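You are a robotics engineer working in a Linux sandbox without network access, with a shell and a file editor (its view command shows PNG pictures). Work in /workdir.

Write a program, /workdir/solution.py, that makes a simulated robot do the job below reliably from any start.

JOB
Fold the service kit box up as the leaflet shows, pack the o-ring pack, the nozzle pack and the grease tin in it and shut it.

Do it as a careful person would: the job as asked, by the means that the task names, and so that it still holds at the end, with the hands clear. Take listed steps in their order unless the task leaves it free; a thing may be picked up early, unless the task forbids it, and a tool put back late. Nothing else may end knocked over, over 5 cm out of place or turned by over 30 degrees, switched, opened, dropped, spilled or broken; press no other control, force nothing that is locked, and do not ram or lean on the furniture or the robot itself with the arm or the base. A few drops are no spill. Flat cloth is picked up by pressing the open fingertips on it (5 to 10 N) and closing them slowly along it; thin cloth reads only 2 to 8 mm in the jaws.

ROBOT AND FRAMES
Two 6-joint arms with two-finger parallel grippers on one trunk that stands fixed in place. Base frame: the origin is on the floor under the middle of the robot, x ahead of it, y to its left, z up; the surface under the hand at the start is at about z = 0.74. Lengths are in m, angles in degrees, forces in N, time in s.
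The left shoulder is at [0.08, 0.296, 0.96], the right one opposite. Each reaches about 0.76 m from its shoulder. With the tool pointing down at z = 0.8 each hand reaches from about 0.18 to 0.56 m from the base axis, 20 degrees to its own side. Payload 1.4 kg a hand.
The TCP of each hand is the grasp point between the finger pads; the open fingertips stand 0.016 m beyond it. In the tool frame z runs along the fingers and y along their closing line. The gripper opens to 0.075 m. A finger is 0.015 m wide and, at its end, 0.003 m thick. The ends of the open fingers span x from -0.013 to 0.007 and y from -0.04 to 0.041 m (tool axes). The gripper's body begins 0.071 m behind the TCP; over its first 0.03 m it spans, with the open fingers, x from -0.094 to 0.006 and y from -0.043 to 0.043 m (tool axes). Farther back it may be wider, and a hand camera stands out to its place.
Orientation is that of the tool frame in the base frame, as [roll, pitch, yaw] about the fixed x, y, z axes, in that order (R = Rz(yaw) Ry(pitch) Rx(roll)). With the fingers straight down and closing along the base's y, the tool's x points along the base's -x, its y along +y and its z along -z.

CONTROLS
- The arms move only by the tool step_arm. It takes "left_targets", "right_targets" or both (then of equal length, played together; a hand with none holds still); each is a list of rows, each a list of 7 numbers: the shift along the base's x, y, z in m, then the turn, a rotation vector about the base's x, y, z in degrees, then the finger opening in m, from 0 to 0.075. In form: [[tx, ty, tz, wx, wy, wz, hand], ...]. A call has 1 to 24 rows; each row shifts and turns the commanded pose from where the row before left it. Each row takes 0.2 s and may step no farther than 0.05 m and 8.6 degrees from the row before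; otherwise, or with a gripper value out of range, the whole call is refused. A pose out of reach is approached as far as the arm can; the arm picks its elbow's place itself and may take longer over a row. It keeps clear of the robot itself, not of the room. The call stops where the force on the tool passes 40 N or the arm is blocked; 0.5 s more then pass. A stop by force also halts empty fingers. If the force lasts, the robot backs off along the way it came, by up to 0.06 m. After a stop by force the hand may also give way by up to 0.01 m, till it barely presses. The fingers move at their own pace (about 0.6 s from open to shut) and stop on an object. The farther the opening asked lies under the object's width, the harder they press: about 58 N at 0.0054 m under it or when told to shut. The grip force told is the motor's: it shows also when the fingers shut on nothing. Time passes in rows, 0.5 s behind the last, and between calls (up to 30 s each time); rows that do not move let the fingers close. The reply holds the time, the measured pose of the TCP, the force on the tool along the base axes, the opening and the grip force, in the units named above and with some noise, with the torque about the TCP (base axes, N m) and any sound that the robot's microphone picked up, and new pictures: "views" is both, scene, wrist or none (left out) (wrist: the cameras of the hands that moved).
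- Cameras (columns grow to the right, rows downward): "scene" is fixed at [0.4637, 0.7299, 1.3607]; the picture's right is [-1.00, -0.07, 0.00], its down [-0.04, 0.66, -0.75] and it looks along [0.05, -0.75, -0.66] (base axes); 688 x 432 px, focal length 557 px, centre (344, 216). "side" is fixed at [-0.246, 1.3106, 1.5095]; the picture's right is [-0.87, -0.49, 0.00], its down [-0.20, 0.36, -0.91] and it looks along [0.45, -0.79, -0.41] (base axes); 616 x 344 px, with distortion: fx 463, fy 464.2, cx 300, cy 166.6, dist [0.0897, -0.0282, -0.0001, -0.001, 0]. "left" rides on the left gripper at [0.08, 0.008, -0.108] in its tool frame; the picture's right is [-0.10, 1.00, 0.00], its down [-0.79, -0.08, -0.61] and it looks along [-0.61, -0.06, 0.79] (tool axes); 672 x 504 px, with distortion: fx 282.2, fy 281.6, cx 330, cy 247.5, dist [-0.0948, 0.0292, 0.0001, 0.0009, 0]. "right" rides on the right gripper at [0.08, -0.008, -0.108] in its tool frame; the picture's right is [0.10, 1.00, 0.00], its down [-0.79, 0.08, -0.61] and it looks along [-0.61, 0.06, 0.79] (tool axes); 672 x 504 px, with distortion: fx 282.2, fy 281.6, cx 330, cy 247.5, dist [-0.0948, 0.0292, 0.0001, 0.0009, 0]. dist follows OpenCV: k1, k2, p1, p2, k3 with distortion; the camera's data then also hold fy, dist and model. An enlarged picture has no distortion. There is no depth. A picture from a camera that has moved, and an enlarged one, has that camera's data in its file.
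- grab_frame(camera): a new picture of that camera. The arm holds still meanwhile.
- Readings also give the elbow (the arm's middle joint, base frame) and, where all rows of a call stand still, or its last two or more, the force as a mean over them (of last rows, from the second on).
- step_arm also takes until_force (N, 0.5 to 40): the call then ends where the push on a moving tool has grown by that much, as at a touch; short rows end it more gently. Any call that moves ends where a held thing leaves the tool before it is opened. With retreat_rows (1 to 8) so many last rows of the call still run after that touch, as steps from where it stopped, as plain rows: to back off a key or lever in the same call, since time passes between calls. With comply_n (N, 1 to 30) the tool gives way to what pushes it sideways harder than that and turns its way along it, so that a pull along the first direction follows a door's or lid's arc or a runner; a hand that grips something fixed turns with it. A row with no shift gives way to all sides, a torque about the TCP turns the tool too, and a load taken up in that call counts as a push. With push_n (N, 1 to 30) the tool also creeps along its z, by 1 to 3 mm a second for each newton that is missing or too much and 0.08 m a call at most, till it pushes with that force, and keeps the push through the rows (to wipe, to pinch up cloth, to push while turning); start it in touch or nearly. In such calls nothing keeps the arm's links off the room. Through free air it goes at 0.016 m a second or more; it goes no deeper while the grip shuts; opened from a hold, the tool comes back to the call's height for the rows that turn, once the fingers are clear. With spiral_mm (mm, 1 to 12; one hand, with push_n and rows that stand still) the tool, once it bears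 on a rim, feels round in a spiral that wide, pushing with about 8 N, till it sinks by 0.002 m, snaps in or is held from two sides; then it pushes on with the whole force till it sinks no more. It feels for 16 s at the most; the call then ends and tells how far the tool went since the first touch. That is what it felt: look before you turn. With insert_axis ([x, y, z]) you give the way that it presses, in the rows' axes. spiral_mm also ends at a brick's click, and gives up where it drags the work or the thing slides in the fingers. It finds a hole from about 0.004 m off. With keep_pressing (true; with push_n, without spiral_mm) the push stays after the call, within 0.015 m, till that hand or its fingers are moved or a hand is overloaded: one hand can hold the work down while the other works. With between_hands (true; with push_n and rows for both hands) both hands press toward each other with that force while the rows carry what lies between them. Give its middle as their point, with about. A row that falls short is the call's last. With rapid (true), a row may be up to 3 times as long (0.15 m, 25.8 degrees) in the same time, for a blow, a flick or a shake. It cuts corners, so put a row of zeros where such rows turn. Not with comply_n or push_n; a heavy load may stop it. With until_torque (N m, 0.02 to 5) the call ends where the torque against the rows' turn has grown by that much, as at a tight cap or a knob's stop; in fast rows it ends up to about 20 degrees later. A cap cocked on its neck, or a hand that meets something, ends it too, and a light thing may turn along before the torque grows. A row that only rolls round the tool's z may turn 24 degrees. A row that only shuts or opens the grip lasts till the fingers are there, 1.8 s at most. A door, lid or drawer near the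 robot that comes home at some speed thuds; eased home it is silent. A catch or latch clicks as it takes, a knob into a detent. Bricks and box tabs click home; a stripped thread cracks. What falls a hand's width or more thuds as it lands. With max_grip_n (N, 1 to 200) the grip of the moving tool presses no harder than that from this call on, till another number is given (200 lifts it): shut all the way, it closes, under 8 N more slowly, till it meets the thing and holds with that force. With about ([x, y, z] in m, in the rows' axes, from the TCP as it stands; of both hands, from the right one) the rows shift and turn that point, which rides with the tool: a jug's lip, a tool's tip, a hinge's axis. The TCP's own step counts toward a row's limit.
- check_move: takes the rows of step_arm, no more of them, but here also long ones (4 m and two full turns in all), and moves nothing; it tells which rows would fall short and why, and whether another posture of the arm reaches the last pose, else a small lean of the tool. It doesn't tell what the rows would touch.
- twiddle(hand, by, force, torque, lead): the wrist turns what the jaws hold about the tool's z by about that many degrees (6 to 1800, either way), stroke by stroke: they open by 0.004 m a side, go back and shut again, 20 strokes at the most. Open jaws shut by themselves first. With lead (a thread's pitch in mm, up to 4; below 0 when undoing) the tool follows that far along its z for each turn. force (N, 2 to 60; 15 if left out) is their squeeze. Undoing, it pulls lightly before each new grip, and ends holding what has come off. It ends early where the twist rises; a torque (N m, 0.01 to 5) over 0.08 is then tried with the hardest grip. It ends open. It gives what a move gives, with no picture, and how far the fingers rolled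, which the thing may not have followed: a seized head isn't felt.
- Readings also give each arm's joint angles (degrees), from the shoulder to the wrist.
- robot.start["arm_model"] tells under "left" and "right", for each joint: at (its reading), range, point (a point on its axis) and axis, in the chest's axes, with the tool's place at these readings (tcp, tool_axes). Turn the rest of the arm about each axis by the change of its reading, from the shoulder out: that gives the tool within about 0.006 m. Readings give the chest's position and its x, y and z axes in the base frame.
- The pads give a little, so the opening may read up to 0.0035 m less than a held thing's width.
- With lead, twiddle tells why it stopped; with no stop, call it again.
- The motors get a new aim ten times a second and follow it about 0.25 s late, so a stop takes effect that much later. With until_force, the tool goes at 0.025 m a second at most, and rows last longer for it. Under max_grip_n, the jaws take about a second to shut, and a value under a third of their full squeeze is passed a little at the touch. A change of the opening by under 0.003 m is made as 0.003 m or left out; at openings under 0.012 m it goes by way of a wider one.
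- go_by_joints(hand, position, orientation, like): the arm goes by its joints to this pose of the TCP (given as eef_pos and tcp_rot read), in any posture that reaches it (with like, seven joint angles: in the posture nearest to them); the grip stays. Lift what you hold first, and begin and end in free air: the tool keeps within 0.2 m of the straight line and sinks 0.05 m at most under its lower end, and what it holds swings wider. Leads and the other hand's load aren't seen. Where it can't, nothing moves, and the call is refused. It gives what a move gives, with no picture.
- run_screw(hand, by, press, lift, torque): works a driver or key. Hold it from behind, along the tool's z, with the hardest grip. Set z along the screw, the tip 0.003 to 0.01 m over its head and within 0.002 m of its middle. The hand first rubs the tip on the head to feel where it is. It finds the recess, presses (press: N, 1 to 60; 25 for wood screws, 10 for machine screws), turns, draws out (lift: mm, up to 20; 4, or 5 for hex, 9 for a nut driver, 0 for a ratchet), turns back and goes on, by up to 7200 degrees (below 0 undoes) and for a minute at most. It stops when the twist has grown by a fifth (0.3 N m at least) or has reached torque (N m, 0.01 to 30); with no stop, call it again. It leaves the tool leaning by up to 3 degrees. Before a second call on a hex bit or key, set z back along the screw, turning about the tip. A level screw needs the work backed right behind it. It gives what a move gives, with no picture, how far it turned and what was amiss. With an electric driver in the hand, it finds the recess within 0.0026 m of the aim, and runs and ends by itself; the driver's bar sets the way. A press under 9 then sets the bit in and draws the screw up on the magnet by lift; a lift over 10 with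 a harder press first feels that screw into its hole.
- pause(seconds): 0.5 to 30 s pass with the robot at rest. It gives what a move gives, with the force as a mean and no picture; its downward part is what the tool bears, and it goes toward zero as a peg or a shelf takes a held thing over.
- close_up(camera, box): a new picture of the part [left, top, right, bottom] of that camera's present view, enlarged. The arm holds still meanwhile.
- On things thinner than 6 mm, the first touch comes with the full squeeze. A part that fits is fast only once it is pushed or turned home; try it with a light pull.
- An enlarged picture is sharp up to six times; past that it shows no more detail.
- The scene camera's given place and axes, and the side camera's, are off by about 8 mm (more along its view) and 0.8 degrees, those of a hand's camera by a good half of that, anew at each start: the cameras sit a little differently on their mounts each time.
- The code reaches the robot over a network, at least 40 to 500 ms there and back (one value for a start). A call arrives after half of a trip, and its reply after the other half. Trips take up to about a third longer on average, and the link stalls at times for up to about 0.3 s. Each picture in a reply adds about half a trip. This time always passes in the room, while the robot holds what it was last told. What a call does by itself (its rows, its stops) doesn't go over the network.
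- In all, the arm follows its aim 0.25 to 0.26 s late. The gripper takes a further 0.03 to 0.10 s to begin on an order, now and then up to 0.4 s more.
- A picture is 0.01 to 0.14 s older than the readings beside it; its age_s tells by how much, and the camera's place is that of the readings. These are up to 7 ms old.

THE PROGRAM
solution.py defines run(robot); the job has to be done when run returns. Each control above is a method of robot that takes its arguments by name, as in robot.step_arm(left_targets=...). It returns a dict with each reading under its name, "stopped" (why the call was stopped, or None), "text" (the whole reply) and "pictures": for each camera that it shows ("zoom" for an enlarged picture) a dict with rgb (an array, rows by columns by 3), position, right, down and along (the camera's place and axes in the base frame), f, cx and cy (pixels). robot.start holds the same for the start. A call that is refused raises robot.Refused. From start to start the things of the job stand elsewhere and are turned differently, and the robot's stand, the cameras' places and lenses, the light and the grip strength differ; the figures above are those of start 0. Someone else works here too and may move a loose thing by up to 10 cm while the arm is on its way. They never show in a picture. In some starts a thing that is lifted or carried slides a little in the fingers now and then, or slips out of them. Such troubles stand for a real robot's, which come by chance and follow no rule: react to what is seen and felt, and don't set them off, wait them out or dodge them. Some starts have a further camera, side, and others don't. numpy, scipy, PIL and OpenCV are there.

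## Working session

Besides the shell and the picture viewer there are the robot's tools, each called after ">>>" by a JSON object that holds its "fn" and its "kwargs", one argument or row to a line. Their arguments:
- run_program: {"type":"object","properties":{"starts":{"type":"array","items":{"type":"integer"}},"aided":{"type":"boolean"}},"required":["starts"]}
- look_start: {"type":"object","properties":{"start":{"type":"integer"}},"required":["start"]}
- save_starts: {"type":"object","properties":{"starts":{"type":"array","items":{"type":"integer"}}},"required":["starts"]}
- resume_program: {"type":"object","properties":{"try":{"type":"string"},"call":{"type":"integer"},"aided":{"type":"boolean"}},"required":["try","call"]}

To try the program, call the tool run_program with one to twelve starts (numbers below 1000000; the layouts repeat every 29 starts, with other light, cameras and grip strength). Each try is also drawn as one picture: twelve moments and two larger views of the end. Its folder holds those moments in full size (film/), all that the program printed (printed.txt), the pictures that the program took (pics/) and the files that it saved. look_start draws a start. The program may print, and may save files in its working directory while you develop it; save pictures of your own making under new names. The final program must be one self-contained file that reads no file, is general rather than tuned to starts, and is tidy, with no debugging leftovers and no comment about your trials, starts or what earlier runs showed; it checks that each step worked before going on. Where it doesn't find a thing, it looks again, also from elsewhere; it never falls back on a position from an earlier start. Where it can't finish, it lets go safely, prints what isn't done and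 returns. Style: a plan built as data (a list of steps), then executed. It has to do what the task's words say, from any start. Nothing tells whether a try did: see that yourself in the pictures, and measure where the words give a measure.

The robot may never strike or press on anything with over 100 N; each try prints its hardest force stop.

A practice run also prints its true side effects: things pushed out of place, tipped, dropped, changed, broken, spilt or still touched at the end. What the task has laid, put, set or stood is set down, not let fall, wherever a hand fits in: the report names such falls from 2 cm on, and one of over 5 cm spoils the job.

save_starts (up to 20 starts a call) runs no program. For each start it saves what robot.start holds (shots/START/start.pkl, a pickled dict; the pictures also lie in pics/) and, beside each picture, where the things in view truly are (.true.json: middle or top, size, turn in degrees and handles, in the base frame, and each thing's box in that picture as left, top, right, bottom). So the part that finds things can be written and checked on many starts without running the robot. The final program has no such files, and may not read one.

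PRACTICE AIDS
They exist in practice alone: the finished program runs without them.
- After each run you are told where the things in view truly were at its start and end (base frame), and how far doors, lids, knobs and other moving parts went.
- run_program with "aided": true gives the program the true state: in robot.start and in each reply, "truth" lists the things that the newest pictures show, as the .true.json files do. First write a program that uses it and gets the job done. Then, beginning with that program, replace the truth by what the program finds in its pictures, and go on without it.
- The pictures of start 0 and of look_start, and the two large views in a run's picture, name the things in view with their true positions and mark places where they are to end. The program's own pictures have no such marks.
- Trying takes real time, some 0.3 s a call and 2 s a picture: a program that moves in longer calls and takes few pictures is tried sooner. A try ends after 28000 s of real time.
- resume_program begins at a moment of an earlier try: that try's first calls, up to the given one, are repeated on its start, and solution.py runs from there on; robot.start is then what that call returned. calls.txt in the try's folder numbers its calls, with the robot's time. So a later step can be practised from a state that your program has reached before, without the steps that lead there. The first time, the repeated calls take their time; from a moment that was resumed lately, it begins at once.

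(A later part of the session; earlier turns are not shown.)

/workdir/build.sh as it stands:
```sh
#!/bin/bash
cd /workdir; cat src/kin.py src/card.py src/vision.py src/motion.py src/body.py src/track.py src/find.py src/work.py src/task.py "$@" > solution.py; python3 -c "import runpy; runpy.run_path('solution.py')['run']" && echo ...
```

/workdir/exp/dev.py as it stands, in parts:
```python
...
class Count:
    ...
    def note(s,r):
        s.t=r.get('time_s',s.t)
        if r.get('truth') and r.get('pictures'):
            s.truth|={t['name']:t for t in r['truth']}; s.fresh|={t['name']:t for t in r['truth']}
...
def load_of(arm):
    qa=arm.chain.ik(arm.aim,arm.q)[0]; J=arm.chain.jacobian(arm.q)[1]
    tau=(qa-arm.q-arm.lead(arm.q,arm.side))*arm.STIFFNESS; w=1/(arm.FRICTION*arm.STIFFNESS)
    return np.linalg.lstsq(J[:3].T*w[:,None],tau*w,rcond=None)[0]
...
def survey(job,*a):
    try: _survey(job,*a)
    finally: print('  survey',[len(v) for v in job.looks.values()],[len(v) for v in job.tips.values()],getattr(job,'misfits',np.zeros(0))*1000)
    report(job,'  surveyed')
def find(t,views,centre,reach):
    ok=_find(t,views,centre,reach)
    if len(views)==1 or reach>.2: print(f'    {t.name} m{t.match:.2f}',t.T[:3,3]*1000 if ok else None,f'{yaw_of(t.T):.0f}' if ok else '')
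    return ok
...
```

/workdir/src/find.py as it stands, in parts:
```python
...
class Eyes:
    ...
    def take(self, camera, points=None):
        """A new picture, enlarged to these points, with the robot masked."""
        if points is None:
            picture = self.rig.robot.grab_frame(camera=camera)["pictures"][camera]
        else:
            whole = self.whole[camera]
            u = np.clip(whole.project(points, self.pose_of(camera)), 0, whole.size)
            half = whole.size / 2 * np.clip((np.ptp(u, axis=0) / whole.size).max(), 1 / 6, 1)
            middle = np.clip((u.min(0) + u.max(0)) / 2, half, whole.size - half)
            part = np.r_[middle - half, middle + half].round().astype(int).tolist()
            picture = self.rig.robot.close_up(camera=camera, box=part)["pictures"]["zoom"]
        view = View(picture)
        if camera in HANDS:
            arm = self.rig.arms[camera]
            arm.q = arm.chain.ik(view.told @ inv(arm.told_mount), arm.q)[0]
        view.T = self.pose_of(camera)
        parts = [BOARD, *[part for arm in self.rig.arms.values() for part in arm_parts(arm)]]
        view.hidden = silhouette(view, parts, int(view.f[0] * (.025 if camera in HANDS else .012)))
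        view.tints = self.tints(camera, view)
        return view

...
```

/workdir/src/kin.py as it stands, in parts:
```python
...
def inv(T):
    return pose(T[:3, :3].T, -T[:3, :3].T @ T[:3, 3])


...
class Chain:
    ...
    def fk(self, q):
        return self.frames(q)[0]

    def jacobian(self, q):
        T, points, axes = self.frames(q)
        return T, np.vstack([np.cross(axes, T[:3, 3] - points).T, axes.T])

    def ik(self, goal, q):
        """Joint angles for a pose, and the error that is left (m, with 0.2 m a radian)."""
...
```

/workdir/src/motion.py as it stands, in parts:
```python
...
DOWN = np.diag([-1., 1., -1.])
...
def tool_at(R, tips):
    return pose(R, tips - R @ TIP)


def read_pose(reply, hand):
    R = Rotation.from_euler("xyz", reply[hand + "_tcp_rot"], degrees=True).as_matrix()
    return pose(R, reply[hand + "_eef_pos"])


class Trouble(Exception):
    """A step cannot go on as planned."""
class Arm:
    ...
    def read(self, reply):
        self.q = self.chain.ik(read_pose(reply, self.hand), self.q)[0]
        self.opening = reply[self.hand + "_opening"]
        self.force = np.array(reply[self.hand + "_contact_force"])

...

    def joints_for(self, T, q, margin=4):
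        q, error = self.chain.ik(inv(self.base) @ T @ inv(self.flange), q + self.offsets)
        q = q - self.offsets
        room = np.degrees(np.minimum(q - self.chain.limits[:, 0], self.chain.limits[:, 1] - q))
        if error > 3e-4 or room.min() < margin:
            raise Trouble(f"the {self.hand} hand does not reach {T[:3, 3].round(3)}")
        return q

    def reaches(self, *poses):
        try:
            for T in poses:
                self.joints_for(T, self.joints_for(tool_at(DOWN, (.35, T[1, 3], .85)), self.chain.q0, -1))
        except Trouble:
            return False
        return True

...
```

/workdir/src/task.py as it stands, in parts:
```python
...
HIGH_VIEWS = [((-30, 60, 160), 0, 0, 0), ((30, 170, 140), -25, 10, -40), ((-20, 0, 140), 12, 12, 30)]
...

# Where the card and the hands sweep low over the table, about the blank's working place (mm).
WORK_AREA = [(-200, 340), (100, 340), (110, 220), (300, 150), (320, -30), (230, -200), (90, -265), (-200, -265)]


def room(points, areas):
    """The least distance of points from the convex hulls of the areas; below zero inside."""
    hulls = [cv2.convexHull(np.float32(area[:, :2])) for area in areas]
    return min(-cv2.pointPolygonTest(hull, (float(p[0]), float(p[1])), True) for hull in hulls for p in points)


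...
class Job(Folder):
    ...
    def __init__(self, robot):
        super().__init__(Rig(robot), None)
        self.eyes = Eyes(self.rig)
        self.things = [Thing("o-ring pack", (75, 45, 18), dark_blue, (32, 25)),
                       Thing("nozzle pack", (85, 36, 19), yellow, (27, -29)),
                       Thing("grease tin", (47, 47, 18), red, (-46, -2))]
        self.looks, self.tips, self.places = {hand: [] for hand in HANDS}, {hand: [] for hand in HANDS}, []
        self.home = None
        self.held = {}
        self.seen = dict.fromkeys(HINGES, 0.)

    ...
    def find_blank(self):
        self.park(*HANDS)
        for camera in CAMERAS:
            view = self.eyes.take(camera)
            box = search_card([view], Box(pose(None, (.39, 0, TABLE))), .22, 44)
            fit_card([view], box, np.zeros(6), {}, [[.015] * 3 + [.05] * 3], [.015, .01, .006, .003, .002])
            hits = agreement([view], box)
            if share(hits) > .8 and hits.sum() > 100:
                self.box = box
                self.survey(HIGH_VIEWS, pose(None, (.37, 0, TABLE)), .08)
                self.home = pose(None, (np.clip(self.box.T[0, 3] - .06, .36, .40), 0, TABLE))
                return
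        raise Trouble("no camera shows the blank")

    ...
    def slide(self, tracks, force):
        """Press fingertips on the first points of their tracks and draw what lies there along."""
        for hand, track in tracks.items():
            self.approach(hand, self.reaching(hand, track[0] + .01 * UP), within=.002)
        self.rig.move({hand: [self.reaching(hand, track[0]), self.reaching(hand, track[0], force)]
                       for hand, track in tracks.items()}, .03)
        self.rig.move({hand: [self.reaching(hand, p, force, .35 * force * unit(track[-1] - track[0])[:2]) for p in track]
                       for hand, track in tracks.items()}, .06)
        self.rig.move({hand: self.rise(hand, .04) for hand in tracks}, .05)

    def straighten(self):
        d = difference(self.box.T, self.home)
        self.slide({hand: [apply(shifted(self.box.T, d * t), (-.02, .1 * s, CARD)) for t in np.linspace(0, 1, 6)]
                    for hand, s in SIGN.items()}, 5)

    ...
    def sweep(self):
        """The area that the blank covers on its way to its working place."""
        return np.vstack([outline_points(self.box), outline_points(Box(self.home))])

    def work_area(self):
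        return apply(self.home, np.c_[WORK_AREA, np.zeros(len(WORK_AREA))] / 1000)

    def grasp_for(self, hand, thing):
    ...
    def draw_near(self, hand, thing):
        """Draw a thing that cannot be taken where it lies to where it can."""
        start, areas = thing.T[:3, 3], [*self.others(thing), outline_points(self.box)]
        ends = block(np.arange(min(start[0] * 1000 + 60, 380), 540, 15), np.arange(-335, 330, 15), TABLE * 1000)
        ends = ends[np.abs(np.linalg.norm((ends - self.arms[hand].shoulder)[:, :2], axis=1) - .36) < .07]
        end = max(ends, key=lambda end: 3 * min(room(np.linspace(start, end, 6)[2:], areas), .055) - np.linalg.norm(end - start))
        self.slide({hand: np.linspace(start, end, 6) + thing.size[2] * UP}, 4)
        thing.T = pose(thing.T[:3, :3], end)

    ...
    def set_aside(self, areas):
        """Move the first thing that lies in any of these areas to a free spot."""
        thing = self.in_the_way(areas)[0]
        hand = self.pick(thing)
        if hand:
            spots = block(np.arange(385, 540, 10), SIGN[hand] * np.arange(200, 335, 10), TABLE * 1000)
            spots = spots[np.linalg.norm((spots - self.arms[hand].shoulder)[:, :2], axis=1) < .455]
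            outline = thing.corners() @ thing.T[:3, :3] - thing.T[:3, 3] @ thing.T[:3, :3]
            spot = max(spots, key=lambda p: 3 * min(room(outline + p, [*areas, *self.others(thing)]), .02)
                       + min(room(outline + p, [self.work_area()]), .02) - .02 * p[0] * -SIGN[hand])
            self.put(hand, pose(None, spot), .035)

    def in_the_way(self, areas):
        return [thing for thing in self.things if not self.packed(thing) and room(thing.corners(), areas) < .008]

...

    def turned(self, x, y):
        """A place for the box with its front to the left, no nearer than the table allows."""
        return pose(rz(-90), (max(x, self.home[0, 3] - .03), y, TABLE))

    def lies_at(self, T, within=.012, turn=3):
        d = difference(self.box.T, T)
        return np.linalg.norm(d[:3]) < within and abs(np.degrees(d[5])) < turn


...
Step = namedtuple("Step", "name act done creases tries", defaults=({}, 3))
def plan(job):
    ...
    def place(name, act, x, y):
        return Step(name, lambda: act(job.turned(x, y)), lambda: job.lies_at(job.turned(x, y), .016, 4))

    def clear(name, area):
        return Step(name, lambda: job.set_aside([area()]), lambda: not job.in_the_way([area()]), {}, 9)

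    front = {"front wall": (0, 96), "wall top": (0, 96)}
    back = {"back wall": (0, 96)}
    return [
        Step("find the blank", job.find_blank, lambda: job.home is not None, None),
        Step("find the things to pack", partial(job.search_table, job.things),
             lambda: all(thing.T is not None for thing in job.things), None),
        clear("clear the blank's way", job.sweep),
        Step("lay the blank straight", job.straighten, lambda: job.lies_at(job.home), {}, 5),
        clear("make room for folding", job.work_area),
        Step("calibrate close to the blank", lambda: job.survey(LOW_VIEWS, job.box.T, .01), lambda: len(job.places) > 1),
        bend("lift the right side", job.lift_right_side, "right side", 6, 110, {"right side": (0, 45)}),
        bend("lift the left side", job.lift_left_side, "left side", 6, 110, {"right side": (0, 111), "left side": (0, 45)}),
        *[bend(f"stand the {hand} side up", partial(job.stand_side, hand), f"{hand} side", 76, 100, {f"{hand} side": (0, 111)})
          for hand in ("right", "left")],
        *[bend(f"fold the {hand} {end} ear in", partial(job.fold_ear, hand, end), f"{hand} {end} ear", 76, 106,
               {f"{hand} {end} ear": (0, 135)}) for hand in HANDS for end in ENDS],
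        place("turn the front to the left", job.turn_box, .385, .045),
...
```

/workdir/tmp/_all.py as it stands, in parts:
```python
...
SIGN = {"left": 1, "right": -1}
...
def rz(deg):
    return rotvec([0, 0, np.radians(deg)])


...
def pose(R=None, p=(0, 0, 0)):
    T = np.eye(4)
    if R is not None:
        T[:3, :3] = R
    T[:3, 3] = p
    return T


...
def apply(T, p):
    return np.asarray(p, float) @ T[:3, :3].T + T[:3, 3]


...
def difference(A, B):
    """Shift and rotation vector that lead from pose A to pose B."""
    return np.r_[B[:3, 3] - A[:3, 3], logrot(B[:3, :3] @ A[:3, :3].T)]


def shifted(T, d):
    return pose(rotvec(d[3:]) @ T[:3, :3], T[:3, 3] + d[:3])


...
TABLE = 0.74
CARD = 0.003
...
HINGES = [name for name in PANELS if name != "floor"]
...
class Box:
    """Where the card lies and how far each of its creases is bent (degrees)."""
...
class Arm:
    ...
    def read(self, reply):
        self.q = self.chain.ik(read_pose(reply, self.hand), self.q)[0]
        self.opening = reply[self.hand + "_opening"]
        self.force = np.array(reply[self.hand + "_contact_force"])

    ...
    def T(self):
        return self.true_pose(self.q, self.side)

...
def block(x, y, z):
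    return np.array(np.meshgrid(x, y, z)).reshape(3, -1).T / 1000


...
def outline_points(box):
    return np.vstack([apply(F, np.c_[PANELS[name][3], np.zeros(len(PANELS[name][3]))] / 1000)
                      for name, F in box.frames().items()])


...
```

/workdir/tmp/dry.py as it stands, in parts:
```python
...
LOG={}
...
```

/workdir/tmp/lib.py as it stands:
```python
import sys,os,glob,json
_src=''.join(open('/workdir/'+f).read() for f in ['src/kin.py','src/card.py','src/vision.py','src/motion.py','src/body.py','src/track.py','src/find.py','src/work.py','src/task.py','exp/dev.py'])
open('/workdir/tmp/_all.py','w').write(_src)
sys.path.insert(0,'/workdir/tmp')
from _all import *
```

```bash
cd /workdir; cut -c1-260 runs/054_start12/printed.txt | head -60; grep -n "stopped\|force" runs/054_start12/calls.txt | head; sed -n 50,75p runs/054_start12/calls.txt | cut -c1-200; cat tmp/lay3.py; cat tmp/dry2.py
```

```text
[0] find the blank call 0 real0
  survey [4, 4] [0, 0] [0.2 0.1 0.2 0.2 0.2 0.2 0.3 0.2]
  surveyed t38 trust0.00 box[ 446. -154.] -15.1  || off[-7.  2.] 0.1 true: 
[1] find the things to pack call 27 real58
    o-ring pack m0.76 [266.  50. 740.] 147
    nozzle pack m0.80 [ 334. -315.  740.] 2
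    grease tin m0.74 [ 549. -362.  740.] 0
[2] clear the blank's way call 30 real64
    o-ring pack m0.81 [266.  46. 740.] 146
  call 48 ["left hand out of reach, approached as far as the arm can: row 1 (row 1: the arm can't take that pose from this posture; short by 0.0 m and 3.0 degrees)"]
  look54 cpu0.6 t73 trust1.00 box[ 446.1 -153.7] -15.0  || off[-7.1  1.7] 0.0 true:  !o-r[ -85.9 -125.7] 44 m0.44 tilt0
[3] lay the blank straight call 54 real119
  call 65 ['stopped in row 16 (left hand): the force on the tool passed its limit at 40 N (the readings are from after the stop); the commanded pose is now the measured one']
lay the blank straight: stopped in row 16 (left hand): the force on the tool passed its limit at 40 N (the readings are from after the stop); the commanded pose is now the measured one
  look75 cpu1.2 t107 trust1.00 box[420.  -68.2] -11.7  || off[-8.   1.2] 0.2 true:  !o-r[ -82.  -135.2] 76 m0.47 tilt0
  look89 cpu0.8 t133 trust1.00 box[401.8 -24.4] -6.1  || off[-7.8  1.4] -0.2 true:  !o-r[ -82.2 -135.4] 76 m0.34 tilt0
  look102 cpu0.5 t156 trust1.00 box[392.2  -6.6] -3.1  || off[-8.2  1.6] 0.2 true:  !o-r[ -81.8 -135.6] 76 m0.32 tilt0
  call 109 ['stopped in row 4 (right hand): the force on the tool passed its limit at 40 N (the readings are from after the stop); the commanded pose is now the measured one']
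lay the blank straight: stopped in row 4 (right hand): the force on the tool passed its limit at 40 N (the readings are from after the stop); the commanded pose is now the measured one
  look119 cpu0.5 t182 trust1.00 box[391.9  -6.6] -3.0  || off[-7.9  1.6] 0.1 true:  !o-r[ -82.1 -135.6] 76 m0.33 tilt0
[5] calibrate close to the blank call 119 real287
  survey [4, 4] [1, 0] [0.2 0.1 0.2 0.2 0.2 0.2 0.3 0.2]
calibrate close to the blank: the left hand does not reach [0.4 0.  0.8]
  look133 cpu0.5 t198 trust1.00 box[391.9  -6.6] -3.0  || off[-7.9  1.6] 0.1 true:  !o-r[ -82.1 -135.6] 76 m0.33 tilt0
  survey [4, 4] [2, 0] [0.2 0.1 0.2 0.2 0.2 0.2 0.3 0.2]
calibrate close to the blank: the left hand does not reach [0.4 0.  0.8]
  look148 cpu0.5 t216 trust1.00 box[392.5  -6.4] -3.0  || off[-8.5  1.4] 0.1 true:  !o-r[ -81.5 -135.4] 76 m0.33 tilt0
  survey [4, 4] [3, 0] [0.2 0.1 0.2 0.2 0.2 0.2 0.3 0.2]
calibrate close to the blank: the left hand does not reach [0.4 0.  0.8]
  look162 cpu0.5 t232 trust1.00 box[392.4  -6.4] -3.0  || off[-8.4  1.4] 0.1 true:  !o-r[ -81.6 -135.4] 76 m0.33 tilt0
FAILED calibrate close to the blank
50 71.8 s go_by_joints
51 72.9 s step_arm
52 73.1 s close_up
53 73.4 s close_up
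54 73.7 s close_up
55 77.8 s step_arm
56 79.7 s step_arm
57 80.8 s step_arm
58 81.9 s step_arm
59 84.7 s step_arm
60 86.5 s step_arm
61 87.8 s step_arm
62 88.9 s step_arm
63 90.0 s step_arm
64 91.9 s step_arm
65 95.6 s step_arm
66 97.8 s step_arm
67 100.0 s step_arm
68 102.9 s step_arm
69 103.8 s go_by_joints
70 104.9 s step_arm
71 105.8 s go_by_joints
72 106.9 s step_arm
73 107.1 s close_up
74 107.5 s close_up
75 107.8 s close_up
from lib import *
tiles=[]
def things(k):
    T={}
    for f in glob.glob(f'../shots/{k}/pics/*.true.json'):
        for t in json.load(open(f))['things']: T[t['name']]=t
    return T
if __name__=='__main__':
  for k in range(20):
    s=pickle.load(open(f'../shots/{k}/start.pkl','rb')); v=View(s['pictures']['scene']); T=things(k)
    box=Box(truth_box(list(T.values()))); fit_card([v],box,np.zeros(6),{},[[.015]*3+[.02]*3],[.03,.02,.012,.006,.003,.002])
    xs=np.arange(.85,0.1,-.003); ys=np.arange(.48,-.52,-.003)
    P=np.stack(np.broadcast_arrays(xs[:,None],ys[None,:],.74),-1); u=v.project(P).astype(np.float32)
    im=cv2.remap(v.rgb[...,::-1].copy(),u[...,0],u[...,1],cv2.INTER_LINEAR)
    px=lambda x,y:(int((.48-y)/.003),int((.85-x)/.003))
    for x in (.3,.5,.7): cv2.line(im,px(x,.48),px(x,-.52),(0,255,255),1)
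    for y in (-.3,0,.3): cv2.line(im,px(.85,y),px(.1,y),(0,255,255),1)
    cv2.putText(im,str(k),(5,20),0,.7,(0,255,0),2); tiles.append(im)
    o=f'{k} box {box.T[:2,3]*1000} {yaw_of(box.T):.0f}'
    for n,sg in (('o-ring pack',1),('nozzle pack',-1),('grease tin',-1)):
        if n in T:
            c=np.array(T[n]['centre'][:2]); d=c-[.08,.296*sg]; az=np.degrees(np.arctan2(d[1],d[0]))
            o+=f" | {n[:3]} {c*1000} d{np.linalg.norm(d)*1000:.0f}"+(f" r{(T[n]['yaw']-az+90)%180-90:.0f}" if n[0]!='g' else '')
    for n in T:
        if not n.startswith(('service','o-r','nozz','grease','folded')) and T[n].get('centre',[0,-1])[1]>-.5: o+=f" {n[:6]}{np.array(T[n]['centre'][:2])*1000}"
    print(o.replace('. ',' ').replace('.]',']'))
  cv2.imwrite('a.png',np.vstack([np.hstack(tiles[i:i+5]) for i in range(0,20,5)]))
"""Dry run of the folding steps: python dry2.py homex [dx dy dyaw]"""
import dry
from dry import *
SWEEP=[]; STAND=[]
_check=dry.check
def check2(rig):
    _check(rig)
    for a in rig.arms.values():
        parts=arm_parts(a)
        for p in parts[:14]:
            s=hull(p)[1]; SWEEP.append(s[s[:,2]<TABLE+.024])
        s=np.vstack([hull(p)[1] for p in parts]); s=s[(s[:,2]<.875)&(s[:,0]>.33)]
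        if len(s): note('stand',s[:,1].min()+.415,a.hand)
        s=np.vstack([hull(p)[1] for p in parts]); s=s[(s[:,2]<.772)]
        if len(s): note('shirt',.32-s[:,1].max(),a.hand)
        s=np.vstack([hull(p)[1] for p in parts]); note('leaf',(.643+(s[:,2]-.74)*.3-s[:,0]).min(),a.hand)
dry.check=check2
def main(hx,dx=0,dy=0,dyaw=0,quiet=False):
    n,job=U(open('/workdir/runs/054_start12/ck_5.pkl','rb')).load(); job.rig.robot=Robot()
    job.home=pose(None,(hx,0,TABLE)); job.box=Box(pose(rz(dyaw),(hx+dx,dy,TABLE)))
    for a in job.arms.values(): a.aim_known=True
    def carry(self,hand,target,lift=.006):
        b0=self.box.T; _carry(self,hand,pose(target[:3,:3]@rz(dyaw),target[:3,3]+[dx,dy,0]),lift); m=pose(None,(.058,0,0)); d=difference(b0@m,self.box.T@m)
        for t in np.linspace(0,1,12): SWEEP.append(outline_points(Box(shifted(b0@m,d*t)@inv(m),self.box.angles)))
    A.Folder.carry=carry
    for k,step in enumerate(plan(job)):
        if k<6 or step.name.startswith('pack') or step.done(): continue
        t=getattr(A,'CLOCK',0)
        try: step.act(); job.park(*HANDS)
        except Trouble as e: print('TROUBLE',step.name,e,traceback.format_exc().split('\n')[3:7:2]); job.park(*HANDS)
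        SWEEP.append(outline_points(job.box))
        if quiet:
            for key in [key for key,(v,w) in LOG.items() if v>(.004 if key[0]=='j' else .004) or key=='table']: del LOG[key]
        if LOG or not quiet: dry.rep(None,None,f'{k} {step.name} {A.CLOCK-t:.0f}s')
    return job
_carry=A.Folder.carry
if __name__=='__main__':
    job=main(*map(float,sys.argv[1:])); print('time',A.CLOCK)
    P=np.vstack(SWEEP); P=P[P[:,2]<TABLE+.024]; h=cv2.convexHull(np.float32(P[:,:2]-job.home[:2,3])*1000)
    print(cv2.approxPolyDP(h,4,True)[:,0].round().tolist())
```

View /workdir/shots/6/pics/000_scene.png

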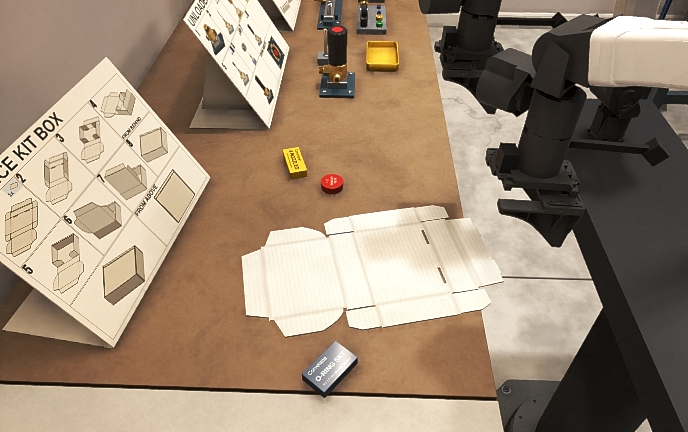

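```bash
cd /workdir; ls runs/054_start12 | head -40; ls runs/054_start12/pics | head -5; ls runs/054_start12/film; sed -n 100,115p runs/054_start12/calls.txt; grep -l "passed its limit" runs/*/printed.txt; cat tmp/dry.py
```

```text
calls.txt
ck_0.pkl
ck_1.pkl
ck_2.pkl
ck_3.pkl
ck_4.pkl
ck_5.pkl
film
film.png
look_0054.jpg
look_0054.pkl
look_0075.jpg
look_0075.pkl
look_0089.jpg
look_0089.pkl
look_0102.jpg
look_0102.pkl
look_0119.jpg
look_0119.pkl
look_0133.jpg
look_0133.pkl
look_0148.jpg
look_0148.pkl
look_0162.jpg
look_0162.pkl
pics
printed.txt
solution.py
000_left.json
000_left.png
000_right.json
000_right.png
000_scene.json
00_0s.png
01_14s.png
02_35s.png
03_45s.png
04_62s.png
05_85s.png
06_103s.png
07_128s.png
08_153s.png
09_172s.png
10_202s.png
11_233s.png
100 156.0 s close_up
101 156.3 s close_up
102 156.6 s close_up
103 160.0 s step_arm
104 161.9 s step_arm
105 163.0 s step_arm
106 165.7 s step_arm
107 167.7 s step_arm
108 168.8 s step_arm
109 170.2 s step_arm
110 172.3 s step_arm
111 174.5 s step_arm
112 177.4 s step_arm
113 178.4 s go_by_joints
114 179.5 s step_arm
115 180.4 s go_by_joints
runs/016_start2/printed.txt
runs/054_start12/printed.txt
"""Offline dry run: python dry.py exp/eNN.py  (kinematics and clearances only)"""
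import sys
from lib import *
import _all as A
from scipy.spatial import ConvexHull
def hull(part):
    h=ConvexHull(part); e={tuple(sorted((a,b))) for s in h.simplices for a,b in ((s[0],s[1]),(s[1],s[2]),(s[0],s[2]))}
    pts=np.vstack([np.linspace(part[a],part[b],int(np.linalg.norm(part[a]-part[b])/.012)+2) for a,b in e])
    return h.equations,pts,part.mean(0),np.linalg.norm(part-part.mean(0),axis=1).max()
def gap(a,b):
    if np.linalg.norm(a[2]-b[2])>a[3]+b[3]+.03: return .03
    return min((b[1]@a[0][:,:3].T+a[0][:,3]).max(1).min(),(a[1]@b[0][:,:3].T+b[0][:,3]).max(1).min())
NAMES=['rail','body','stalk','cam']+['f+']*4+['b+']+['f-']*4+['b-']+['upper','fore','wrist','w2']
LOG={}
def note(k,v,what):
    if k not in LOG or v<LOG[k][0]: LOG[k]=(v,what)
def check(rig):
    P={h:arm_parts(a) for h,a in rig.arms.items()}; H={h:[hull(p) for p in P[h]] for h in P}
    for i,a in enumerate(H['left']):
        for j,b in enumerate(H['right']): note('arms',gap(a,b),NAMES[i]+'/'+NAMES[j])
    for h in P:
        for n,p in zip(NAMES,P[h]):
            if n[0]!='f' or n=='fore': note('table',p[:,2].min()-TABLE,h+n)
            if n not in('upper','fore'):
                s=hull(p)[1]; d=np.hypot(np.maximum(s[:,0]-.145,0),np.maximum(s[:,2]-.83,0))
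                note('board',d.min()-(.022 if n not in('cam','stalk') else .005),h+n)
        a=rig.arms[h]; room=np.degrees(np.minimum(a.q-a.chain.limits[:,0],a.chain.limits[:,1]-a.q)); note('joint '+h,room.min()/1000,room.argmin()+1)
class Robot:
    Refused=Exception
    def __init__(s,start=None): s.start=start
    def pause(s,**k): return dict(text='',stopped=None)
    def grab_frame(s,**k): return dict(text='',stopped=None,truth=[])
def move(self,paths,speed=.1,**o):
    dense={h:self.arms[h].steps_along(w,speed) for h,w in paths.items()}
    plans={h:self.arms[h].rows_along(w) for h,w in dense.items()}
    n=max(map(len,dense.values()))
    for k in range(n):
        for h,d in dense.items():
            a=self.arms[h]; w=d[min(k,len(d)-1)]; a.side=np.zeros(6); a.q=a.joints_for(w.T,a.q); a.opening=a.grip=w.opening; a.push=w.push
        if k%3==0 or k==n-1: check(self)
    for h in paths: self.arms[h].aim=plans[h][1][0]
    A.CLOCK=getattr(A,'CLOCK',0)+n*.2+1.2
    return True
def grip(self,h,o,**k): self.arms[h].opening=self.arms[h].grip=o
def rep(rig,box,tag,*a,**k):
    print(tag,' '.join(f'{k}={v*1000:.0f}({w})' for k,(v,w) in LOG.items() if v<(.012 if k[0]=='j' else .025))); LOG.clear()
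A.Rig.reset=lambda s,h,T:None; A.Rig.take=lambda s,r:r; A.Rig.move=move; A.Rig.grip=grip; A.rep=rep; A.save=lambda *a:None; A.zoom=lambda *a:None; A.handzoom=A.zoom; A.tbox=lambda rig,box,*a,**k:box; A.DRY=True
if hasattr(A,'Folder'): A.Folder.look=lambda self,*a,**k:None
if __name__=='__main__':
    exec(open('/workdir/'+sys.argv[1]).read(),A.__dict__); A.run(Robot()); rep(None,None,'end'); print('time',A.CLOCK)
```

```bash
cd /workdir; python3 -c "
import cv2,numpy as np
ims=[cv2.imread('runs/054_start12/film/'+n) for n in ('05_85s.png','09_172s.png')]
print(ims[0].shape); cv2.imwrite('tmp/a.png',np.hstack([cv2.resize(i,(800,int(800*i.shape[0]/i.shape[1]))) for i in ims]))"; grep "passed its limit" runs/016_start2/printed.txt | cut -c1-300; cat src/kin.py | sed -n 1,30p
```

```text
(400, 640, 3)
  call 160 ['stops so far: 1, the hardest at 40 N', 'stopped in row 5 (left hand): the force on the tool passed its limit at 40 N (the readings are from after the stop); the commanded pose is now the measured one'] stopped in row 5 (left hand): the force on the tool passed its limit at 40 N (the rea
import copy
import re
from collections import namedtuple
from functools import partial

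import numpy as np
import cv2
from scipy.ndimage import map_coordinates
from scipy.optimize import least_squares
from scipy.spatial.transform import Rotation

HANDS = ("left", "right")
SIGN = {"left": 1, "right": -1}
OTHER = {"left": "right", "right": "left"}


def rotvec(v):
    return cv2.Rodrigues(np.asarray(v, float))[0]


def logrot(R):
    return Rotation.from_matrix(R).as_rotvec()


def rx(deg):
    return rotvec([np.radians(deg), 0, 0])


def ry(deg):
    return rotvec([0, np.radians(deg), 0])
```

View /workdir/tmp/a.png

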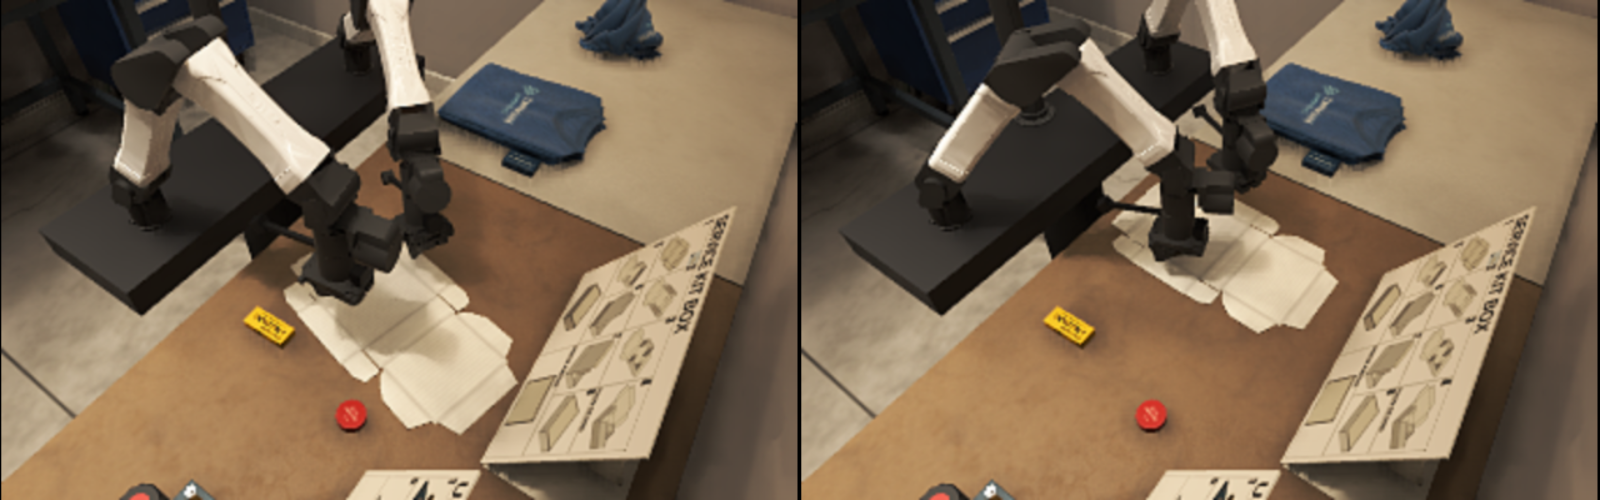

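```bash
cd /workdir; python3 - <<'E'
import re
p='src/task.py'; s=open(p).read()
def rep(a,b):
    global s
    assert s.count(a)==1,(a,s.count(a)); s=s.replace(a,b)
rep('''# Where the card and the hands sweep low over the table, about the blank's working place (mm).
WORK_AREA = [(-200, 340), (100, 340), (110, 220), (300, 150), (320, -30), (230, -200), (90, -265), (-200, -265)]
''','''# The blank's place for folding, and where the card and the hands sweep low over the table (mm).
HOME = pose(None, (.375, 0, TABLE))
WORK_AREA = [np.divide(corners, 1000) for corners in (
    [(170, 140), (610, 135), (670, 70), (670, -70), (605, -165), (545, -215), (345, -295), (170, -295)],
    [(170, 0), (170, 270), (435, 270), (495, 215), (495, 0)])]
''')
rep('''        self.home = None
''','')
rep('''                self.survey(HIGH_VIEWS, pose(None, (.37, 0, TABLE)), .08)
                self.home = pose(None, (np.clip(self.box.T[0, 3] - .06, .36, .40), 0, TABLE))
                return
''','''                return self.survey(HIGH_VIEWS, HOME, .08)
''')
rep('''                       for hand, track in tracks.items()}, .03)''','''                       for hand, track in tracks.items()}, .015)''')
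rep('''        d = difference(self.box.T, self.home)
        self.slide({hand: [apply(shifted(self.box.T, d * t), (-.02, .1 * s, CARD)) for t in np.linspace(0, 1, 6)]
                    for hand, s in SIGN.items()}, 5)''','''        """Slide the blank toward its place. The fingertips creep on the card, so they go further."""
        d = difference(self.box.T, HOME)
        d *= min(1.3, .13 / np.linalg.norm(d[:3]))
        middle = -.12 * d[:3] - (.015, 0, -CARD)
        self.slide({hand: [apply(shifted(self.box.T, d * t), middle + (0, .098 * s, 0)) for t in np.linspace(0, 1, 6)]
                    for hand, s in SIGN.items()}, 4)''')
rep('''        return np.vstack([outline_points(self.box), outline_points(Box(self.home))])

    def work_area(self):
        return apply(self.home, np.c_[WORK_AREA, np.zeros(len(WORK_AREA))] / 1000)
''','''        return [np.vstack([outline_points(self.box), outline_points(Box(HOME))])]
''')
rep('np.arange(-335, 330, 15)','np.arange(-335, 255, 15)')
rep('''            spots = block(np.arange(385, 540, 10), SIGN[hand] * np.arange(200, 335, 10), TABLE * 1000)
''','''            spots = block(np.arange(385, 540, 10), np.arange(185, 256, 10) if hand == "left" else np.arange(-335, -200, 10), 740)
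''')
rep('''min(room(outline + p, [self.work_area()]), .02) - .02 * p[0] * -SIGN[hand])''','''min(room(outline + p, WORK_AREA), .015) - .02 * p[0] - .1 * abs(p[1]))''')
rep('''    def turned(self, x, y):
        """A place for the box with its front to the left, no nearer than the table allows."""
        return pose(rz(-90), (max(x, self.home[0, 3] - .03), y, TABLE))

''','')
rep('''        return Step(name, lambda: act(job.turned(x, y)), lambda: job.lies_at(job.turned(x, y), .016, 4))''','''        turned = pose(rz(-90), (x, y, TABLE))
        return Step(name, partial(act, turned), partial(job.lies_at, turned, .016, 4))''')
rep('''    def clear(name, area):
        return Step(name, lambda: job.set_aside([area()]), lambda: not job.in_the_way([area()]), {}, 9)''','''    def clear(name, areas):
        return Step(name, lambda: job.set_aside(areas()), lambda: not job.in_the_way(areas()), {}, 9)''')
rep('lambda: job.home is not None, None','lambda: len(job.places) > 0, None')
rep('lambda: job.lies_at(job.home), {}, 5','partial(job.lies_at, HOME), {}, 7')
rep('clear("make room for folding", job.work_area)','clear("make room for folding", lambda: WORK_AREA)')
open(p,'w').write(s)
p='tmp/dry2.py'; s=open(p).read()
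s=s.replace("job.home=pose(None,(hx,0,TABLE)); ","job.seen=dict.fromkeys(HINGES,0.); job.home=pose(None,(0,0,TABLE)); ")
open(p,'w').write(s)
E
./build.sh exp/dev.py; cat tmp/lib.py | head -20; cd tmp; python3 dry2.py .375 .012 .005 3 2>&1 | cut -c1-220
```

```text
built
import sys,os,glob,json
_src=''.join(open('/workdir/'+f).read() for f in ['src/kin.py','src/card.py','src/vision.py','src/motion.py','src/body.py','src/track.py','src/find.py','src/work.py','src/task.py','exp/dev.py'])
open('/workdir/tmp/_all.py','w').write(_src)
sys.path.insert(0,'/workdir/tmp')
from _all import *
TROUBLE lift the right side the left hand does not reach [0.4 0.  0.9] ['         ~~~~~~~~^^', '    self.lift_edge("left", -86.5, 218.3, 6)']
6 lift the right side 23s 
7 lift the left side 62s table=20(rightrail) joint right=5(4)
9 stand the left side up 34s table=20(leftrail)
10 fold the left front ear in 42s arms=15(rail/f+)
11 fold the left back ear in 42s arms=10(rail/f-)
12 fold the right front ear in 41s arms=15(f-/rail)
13 fold the right back ear in 42s arms=10(f+/rail)
14 turn the front to the left 18s 
15 lift the front wall 27s arms=21(f-/rail)
16 bend the front wall's top 42s shirt=-3(left)
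17 lock the front wall 41s 
18 bring the left wing within reach 11s 
TROUBLE raise the back wall and fold the left wing the right hand does not reach [ 0.5 -0.1  0.9] ['         ~~~~~~~~^^', '    self.raise_back()']
19 raise the back wall and fold the left wing 10s 
20 bring the right wing within reach 11s 
TROUBLE fold the right wing the right hand does not reach [ 0.5 -0.1  0.9] ['         ~~~~~~~~^^', '    self.raise_back()']
21 fold the right wing 10s 
22 bring the tuck within reach 11s 
TROUBLE fold the tuck the right hand does not reach [ 0.4 -0.2  0.9] ['         ~~~~~~~~^^', '    self.approach("right", on_tuck(angle, .04, 55), .12, .004)']
23 fold the tuck 8s 
24 bring the box between the hands 11s 
28 shut the box 54s table=-47(rightrail) joint right=12(5) stand=-30(right)
time 539.5999999999993
[[423.0, 264.0], [379.0, 257.0], [258.0, 177.0], [221.0, 131.0], [208.0, 103.0], [196.0, 42.0], [201.0, -315.0], [292.0, -408.0], [349.0, -432.0], [638.0, -110.0], [670.0, -46.0], [664.0, 85.0], [469.0, 243.0]]
```

```bash
cd /workdir; sed -n 30,130p src/kin.py
```

```text
    return rotvec([0, np.radians(deg), 0])


def rz(deg):
    return rotvec([0, 0, np.radians(deg)])


def cosd(deg):
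    return np.cos(np.radians(deg))


def sind(deg):
    return np.sin(np.radians(deg))


def pose(R=None, p=(0, 0, 0)):
    T = np.eye(4)
    if R is not None:
        T[:3, :3] = R
    T[:3, 3] = p
    return T


def yaw_of(T):
    return np.degrees(np.arctan2(T[1, 0], T[0, 0]))


def inv(T):
    return pose(T[:3, :3].T, -T[:3, :3].T @ T[:3, 3])


def apply(T, p):
    return np.asarray(p, float) @ T[:3, :3].T + T[:3, 3]


def turn_about(point, axis, rad):
    R = rotvec(np.asarray(axis, float) * rad)
    return pose(R, point - R @ point)


def unit(v):
    v = np.asarray(v, float)
    return v / np.linalg.norm(v)


def difference(A, B):
    """Shift and rotation vector that lead from pose A to pose B."""
    return np.r_[B[:3, 3] - A[:3, 3], logrot(B[:3, :3] @ A[:3, :3].T)]


def shifted(T, d):
    return pose(rotvec(d[3:]) @ T[:3, :3], T[:3, 3] + d[:3])


class Chain:
    """Kinematics of one arm, from the model that the robot reports."""

    REAL = [0, 1, 3, 4, 5, 6]

    def __init__(self, start, hand):
        m = start["arm_model"][hand]
        chest = pose(np.array(start["chest axes"]).T, start["chest position"])
        self.q0 = np.radians(np.array(m["at"])[self.REAL])
        self.limits = np.radians(np.array(m["range"])[self.REAL])
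        self.points = apply(chest, np.array(m["point"])[self.REAL])
        self.axes = np.array([unit(chest[:3, :3] @ m["axis"][i]) for i in self.REAL])
        tool = Rotation.from_matrix(np.array(m["tool_axes"]).T).as_matrix()
        self.tool = chest @ pose(tool, m["tcp"])

    def frames(self, q):
        T, points, axes = np.eye(4), [], []
        for point, axis, dq in zip(self.points, self.axes, q - self.q0):
            points.append(apply(T, point))
            axes.append(T[:3, :3] @ axis)
            T = T @ turn_about(point, axis, dq)
        return T @ self.tool, np.array(points), np.array(axes)

    def fk(self, q):
        return self.frames(q)[0]

    def jacobian(self, q):
        T, points, axes = self.frames(q)
        return T, np.vstack([np.cross(axes, T[:3, 3] - points).T, axes.T])

    def ik(self, goal, q):
        """Joint angles for a pose, and the error that is left (m, with 0.2 m a radian)."""
        weight = np.array([1, 1, 1, .2, .2, .2])
        q = np.array(q, float)
        for _ in range(60):
            T, J = self.jacobian(q)
            e = difference(T, goal) * weight
            if np.linalg.norm(e) < 1e-5:
                break
            J = J * weight[:, None]
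            dq = np.linalg.solve(J.T @ J + 1e-5 * np.eye(6), J.T @ e)
            dq *= min(1, .3 / max(np.abs(dq).max(), 1e-9))
            q = np.clip(q + dq, self.limits[:, 0], self.limits[:, 1])
        return q, float(np.linalg.norm(e))
```

```bash
cd /workdir; python3 - <<'E'
def edit(p,*pairs):
    s=open(p).read()
    for a,b in pairs:
        assert s.count(a)==1,(a,s.count(a)); s=s.replace(a,b)
    open(p,'w').write(s)
open('tmp/ed.py','w').write('''def edit(p,*pairs):
    p='/workdir/'+p; s=open(p).read()
    for a,b in pairs:
        assert s.count(a)==1,(a,s.count(a)); s=s.replace(a,b)
    open(p,'w').write(s)
''')
s=open('src/kin.py').read()
i=s.index('    def ik(self')
s=s[:i]+'''    def ik(self, goal, q, limits=None):
        """Joint angles for a pose. At a joint's limit the tool leans rather than miss its place."""
        low, high = (self.limits if limits is None else limits).T
        weight = np.array([1, 1, 1, .03, .03, .03])
        q = np.clip(q, low, high)
        for _ in range(60):
            T, J = self.jacobian(q)
            e = difference(T, goal) * weight
            J = J * weight[:, None]
            for _ in range(2):
                dq = np.linalg.solve(J.T @ J + 1e-6 * np.eye(6), J.T @ e)
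                J = J * ~((q <= low) & (dq < 0) | (q >= high) & (dq > 0))
            if np.abs(dq).max() < 2e-5:
                break
            q = np.clip(q + dq * min(1, .3 / np.abs(dq).max()), low, high)
        return q
'''
open('src/kin.py','w').write(s)
edit('src/motion.py',
('self.q = self.chain.ik(read_pose(reply, self.hand), self.q)[0]','self.q = self.chain.ik(read_pose(reply, self.hand), self.q)'),
('''    def joints_for(self, T, q, margin=4):
        q, error = self.chain.ik(inv(self.base) @ T @ inv(self.flange), q + self.offsets)
        q = q - self.offsets
        room = np.degrees(np.minimum(q - self.chain.limits[:, 0], self.chain.limits[:, 1] - q))
        if error > 3e-4 or room.min() < margin:
            raise Trouble(f"the {self.hand} hand does not reach {T[:3, 3].round(3)}")
        return q
''','''    def joints_for(self, T, q, lean=8):
        """Joint readings for a true pose, which the tool may miss by this lean."""
        goal = inv(self.base) @ T @ inv(self.flange)
        q = self.chain.ik(goal, q + self.offsets, self.chain.limits + self.offsets[:, None] + np.radians([4, -4]))
        d = difference(self.chain.fk(q), goal)
        if np.linalg.norm(d[:3]) > .003 or np.degrees(np.linalg.norm(d[3:])) > lean:
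            raise Trouble(f"the {self.hand} hand does not reach {T[:3, 3].round(3)}")
        return q - self.offsets
'''),
('''self.joints_for(T, self.joints_for(tool_at(DOWN, (.35, T[1, 3], .85)), self.chain.q0, -1))''','''self.joints_for(T, self.chain.ik(tool_at(DOWN, (.35, T[1, 3], .85)), self.chain.q0), .5)'''))
edit('src/find.py',('arm.q = arm.chain.ik(view.told @ inv(arm.told_mount), arm.q)[0]','arm.q = arm.chain.ik(view.told @ inv(arm.told_mount), arm.q)'))
edit('exp/dev.py',('arm.chain.ik(arm.aim,arm.q)[0]','arm.chain.ik(arm.aim,arm.q)'))
edit('tmp/dry.py',("a.opening=a.grip=w.opening; a.push=w.push","a.opening=a.grip=w.opening; a.push=w.push; note('lean '+h,.025-np.linalg.norm(difference(a.T,w.T)[3:])*.0573,'')"),
("f'{k}={v*1000:.0f}({w})' for k,(v,w) in LOG.items() if v<(.012 if k[0]=='j' else .025)","f'{k}={25-v*1000 if k[:4]==\"lean\" else v*1000:.0f}({w})' for k,(v,w) in LOG.items() if v<(.012 if k[0]=='j' else .0245)"))
E
grep -n "\.ik(" src/*.py | cut -c1-150; ./build.sh exp/dev.py; cd tmp; (python3 dry2.py .375 .012 .005 3 > d1.txt 2>&1 & python3 dry2.py .375 .012 -.008 -3 > d2.txt 2>&1; wait); cut -c1-200 d1.txt d2.txt
```

```text
src/find.py:106:            arm.q = arm.chain.ik(view.told @ inv(arm.told_mount), arm.q)
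src/motion.py:57:        self.q = self.chain.ik(read_pose(reply, self.hand), self.q)
src/motion.py:75:        q = self.chain.ik(goal, q + self.offsets, self.chain.limits + self.offsets[:, None] + np.radians([4, -4]))
src/motion.py:84:                self.joints_for(T, self.chain.ik(tool_at(DOWN, (.35, T[1, 3], .85)), self.chain.q0), .5)
built
6 lift the right side 35s arms=23(f-/wrist) joint left=4(4) lean left=1()
7 lift the left side 62s table=20(rightrail) joint right=9(4)
9 stand the left side up 34s table=20(leftrail)
10 fold the left front ear in 42s arms=15(rail/f+)
11 fold the left back ear in 42s arms=10(rail/f-)
12 fold the right front ear in 41s arms=15(f-/rail)
13 fold the right back ear in 42s arms=10(f+/rail)
14 turn the front to the left 18s 
15 lift the front wall 27s arms=21(f-/rail)
16 bend the front wall's top 42s shirt=-0(left)
17 lock the front wall 41s 
18 bring the left wing within reach 11s 
19 raise the back wall and fold the left wing 33s joint right=4(4) lean right=1()
20 bring the right wing within reach 11s 
21 fold the right wing 31s 
22 bring the tuck within reach 11s 
23 fold the tuck 23s 
24 bring the box between the hands 11s 
28 shut the box 50s table=20(rightrail) stand=-15(right)
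time 608.4000000000001
[[670.0, -46.0], [664.0, 85.0], [469.0, 243.0], [428.0, 262.0], [388.0, 261.0], [282.0, 195.0], [238.0, 156.0], [208.0, 103.0], [196.0, 42.0], [202.0, -22.0], [320.0, -286.0], [358.0, -283.0], [493.0,
6 lift the right side 34s arms=22(f-/wrist) joint left=4(4) lean left=1()
7 lift the left side 63s table=20(rightrail)
9 stand the left side up 34s table=20(leftrail)
10 fold the left front ear in 41s arms=15(rail/f+)
11 fold the left back ear in 42s arms=10(rail/f-)
12 fold the right front ear in 42s arms=15(f-/rail)
13 fold the right back ear in 42s arms=10(f+/rail)
14 turn the front to the left 19s 
15 lift the front wall 27s arms=21(f-/rail)
16 bend the front wall's top 42s shirt=15(left)
17 lock the front wall 41s 
18 bring the left wing within reach 11s 
19 raise the back wall and fold the left wing 33s 
20 bring the right wing within reach 11s 
21 fold the right wing 31s board=17(rightrail) joint right=11(3)
22 bring the tuck within reach 11s 
23 fold the tuck 23s 
24 bring the box between the hands 11s 
28 shut the box 50s table=20(rightrail) board=17(rightcam) joint right=5(4) stand=-14(right)
time 608.2000000000002
[[445.0, 247.0], [401.0, 244.0], [273.0, 178.0], [232.0, 135.0], [206.0, 80.0], [197.0, 17.0], [200.0, -16.0], [287.0, -292.0], [325.0, -292.0], [469.0, -247.0], [536.0, -217.0], [598.0, -175.0], [624
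```

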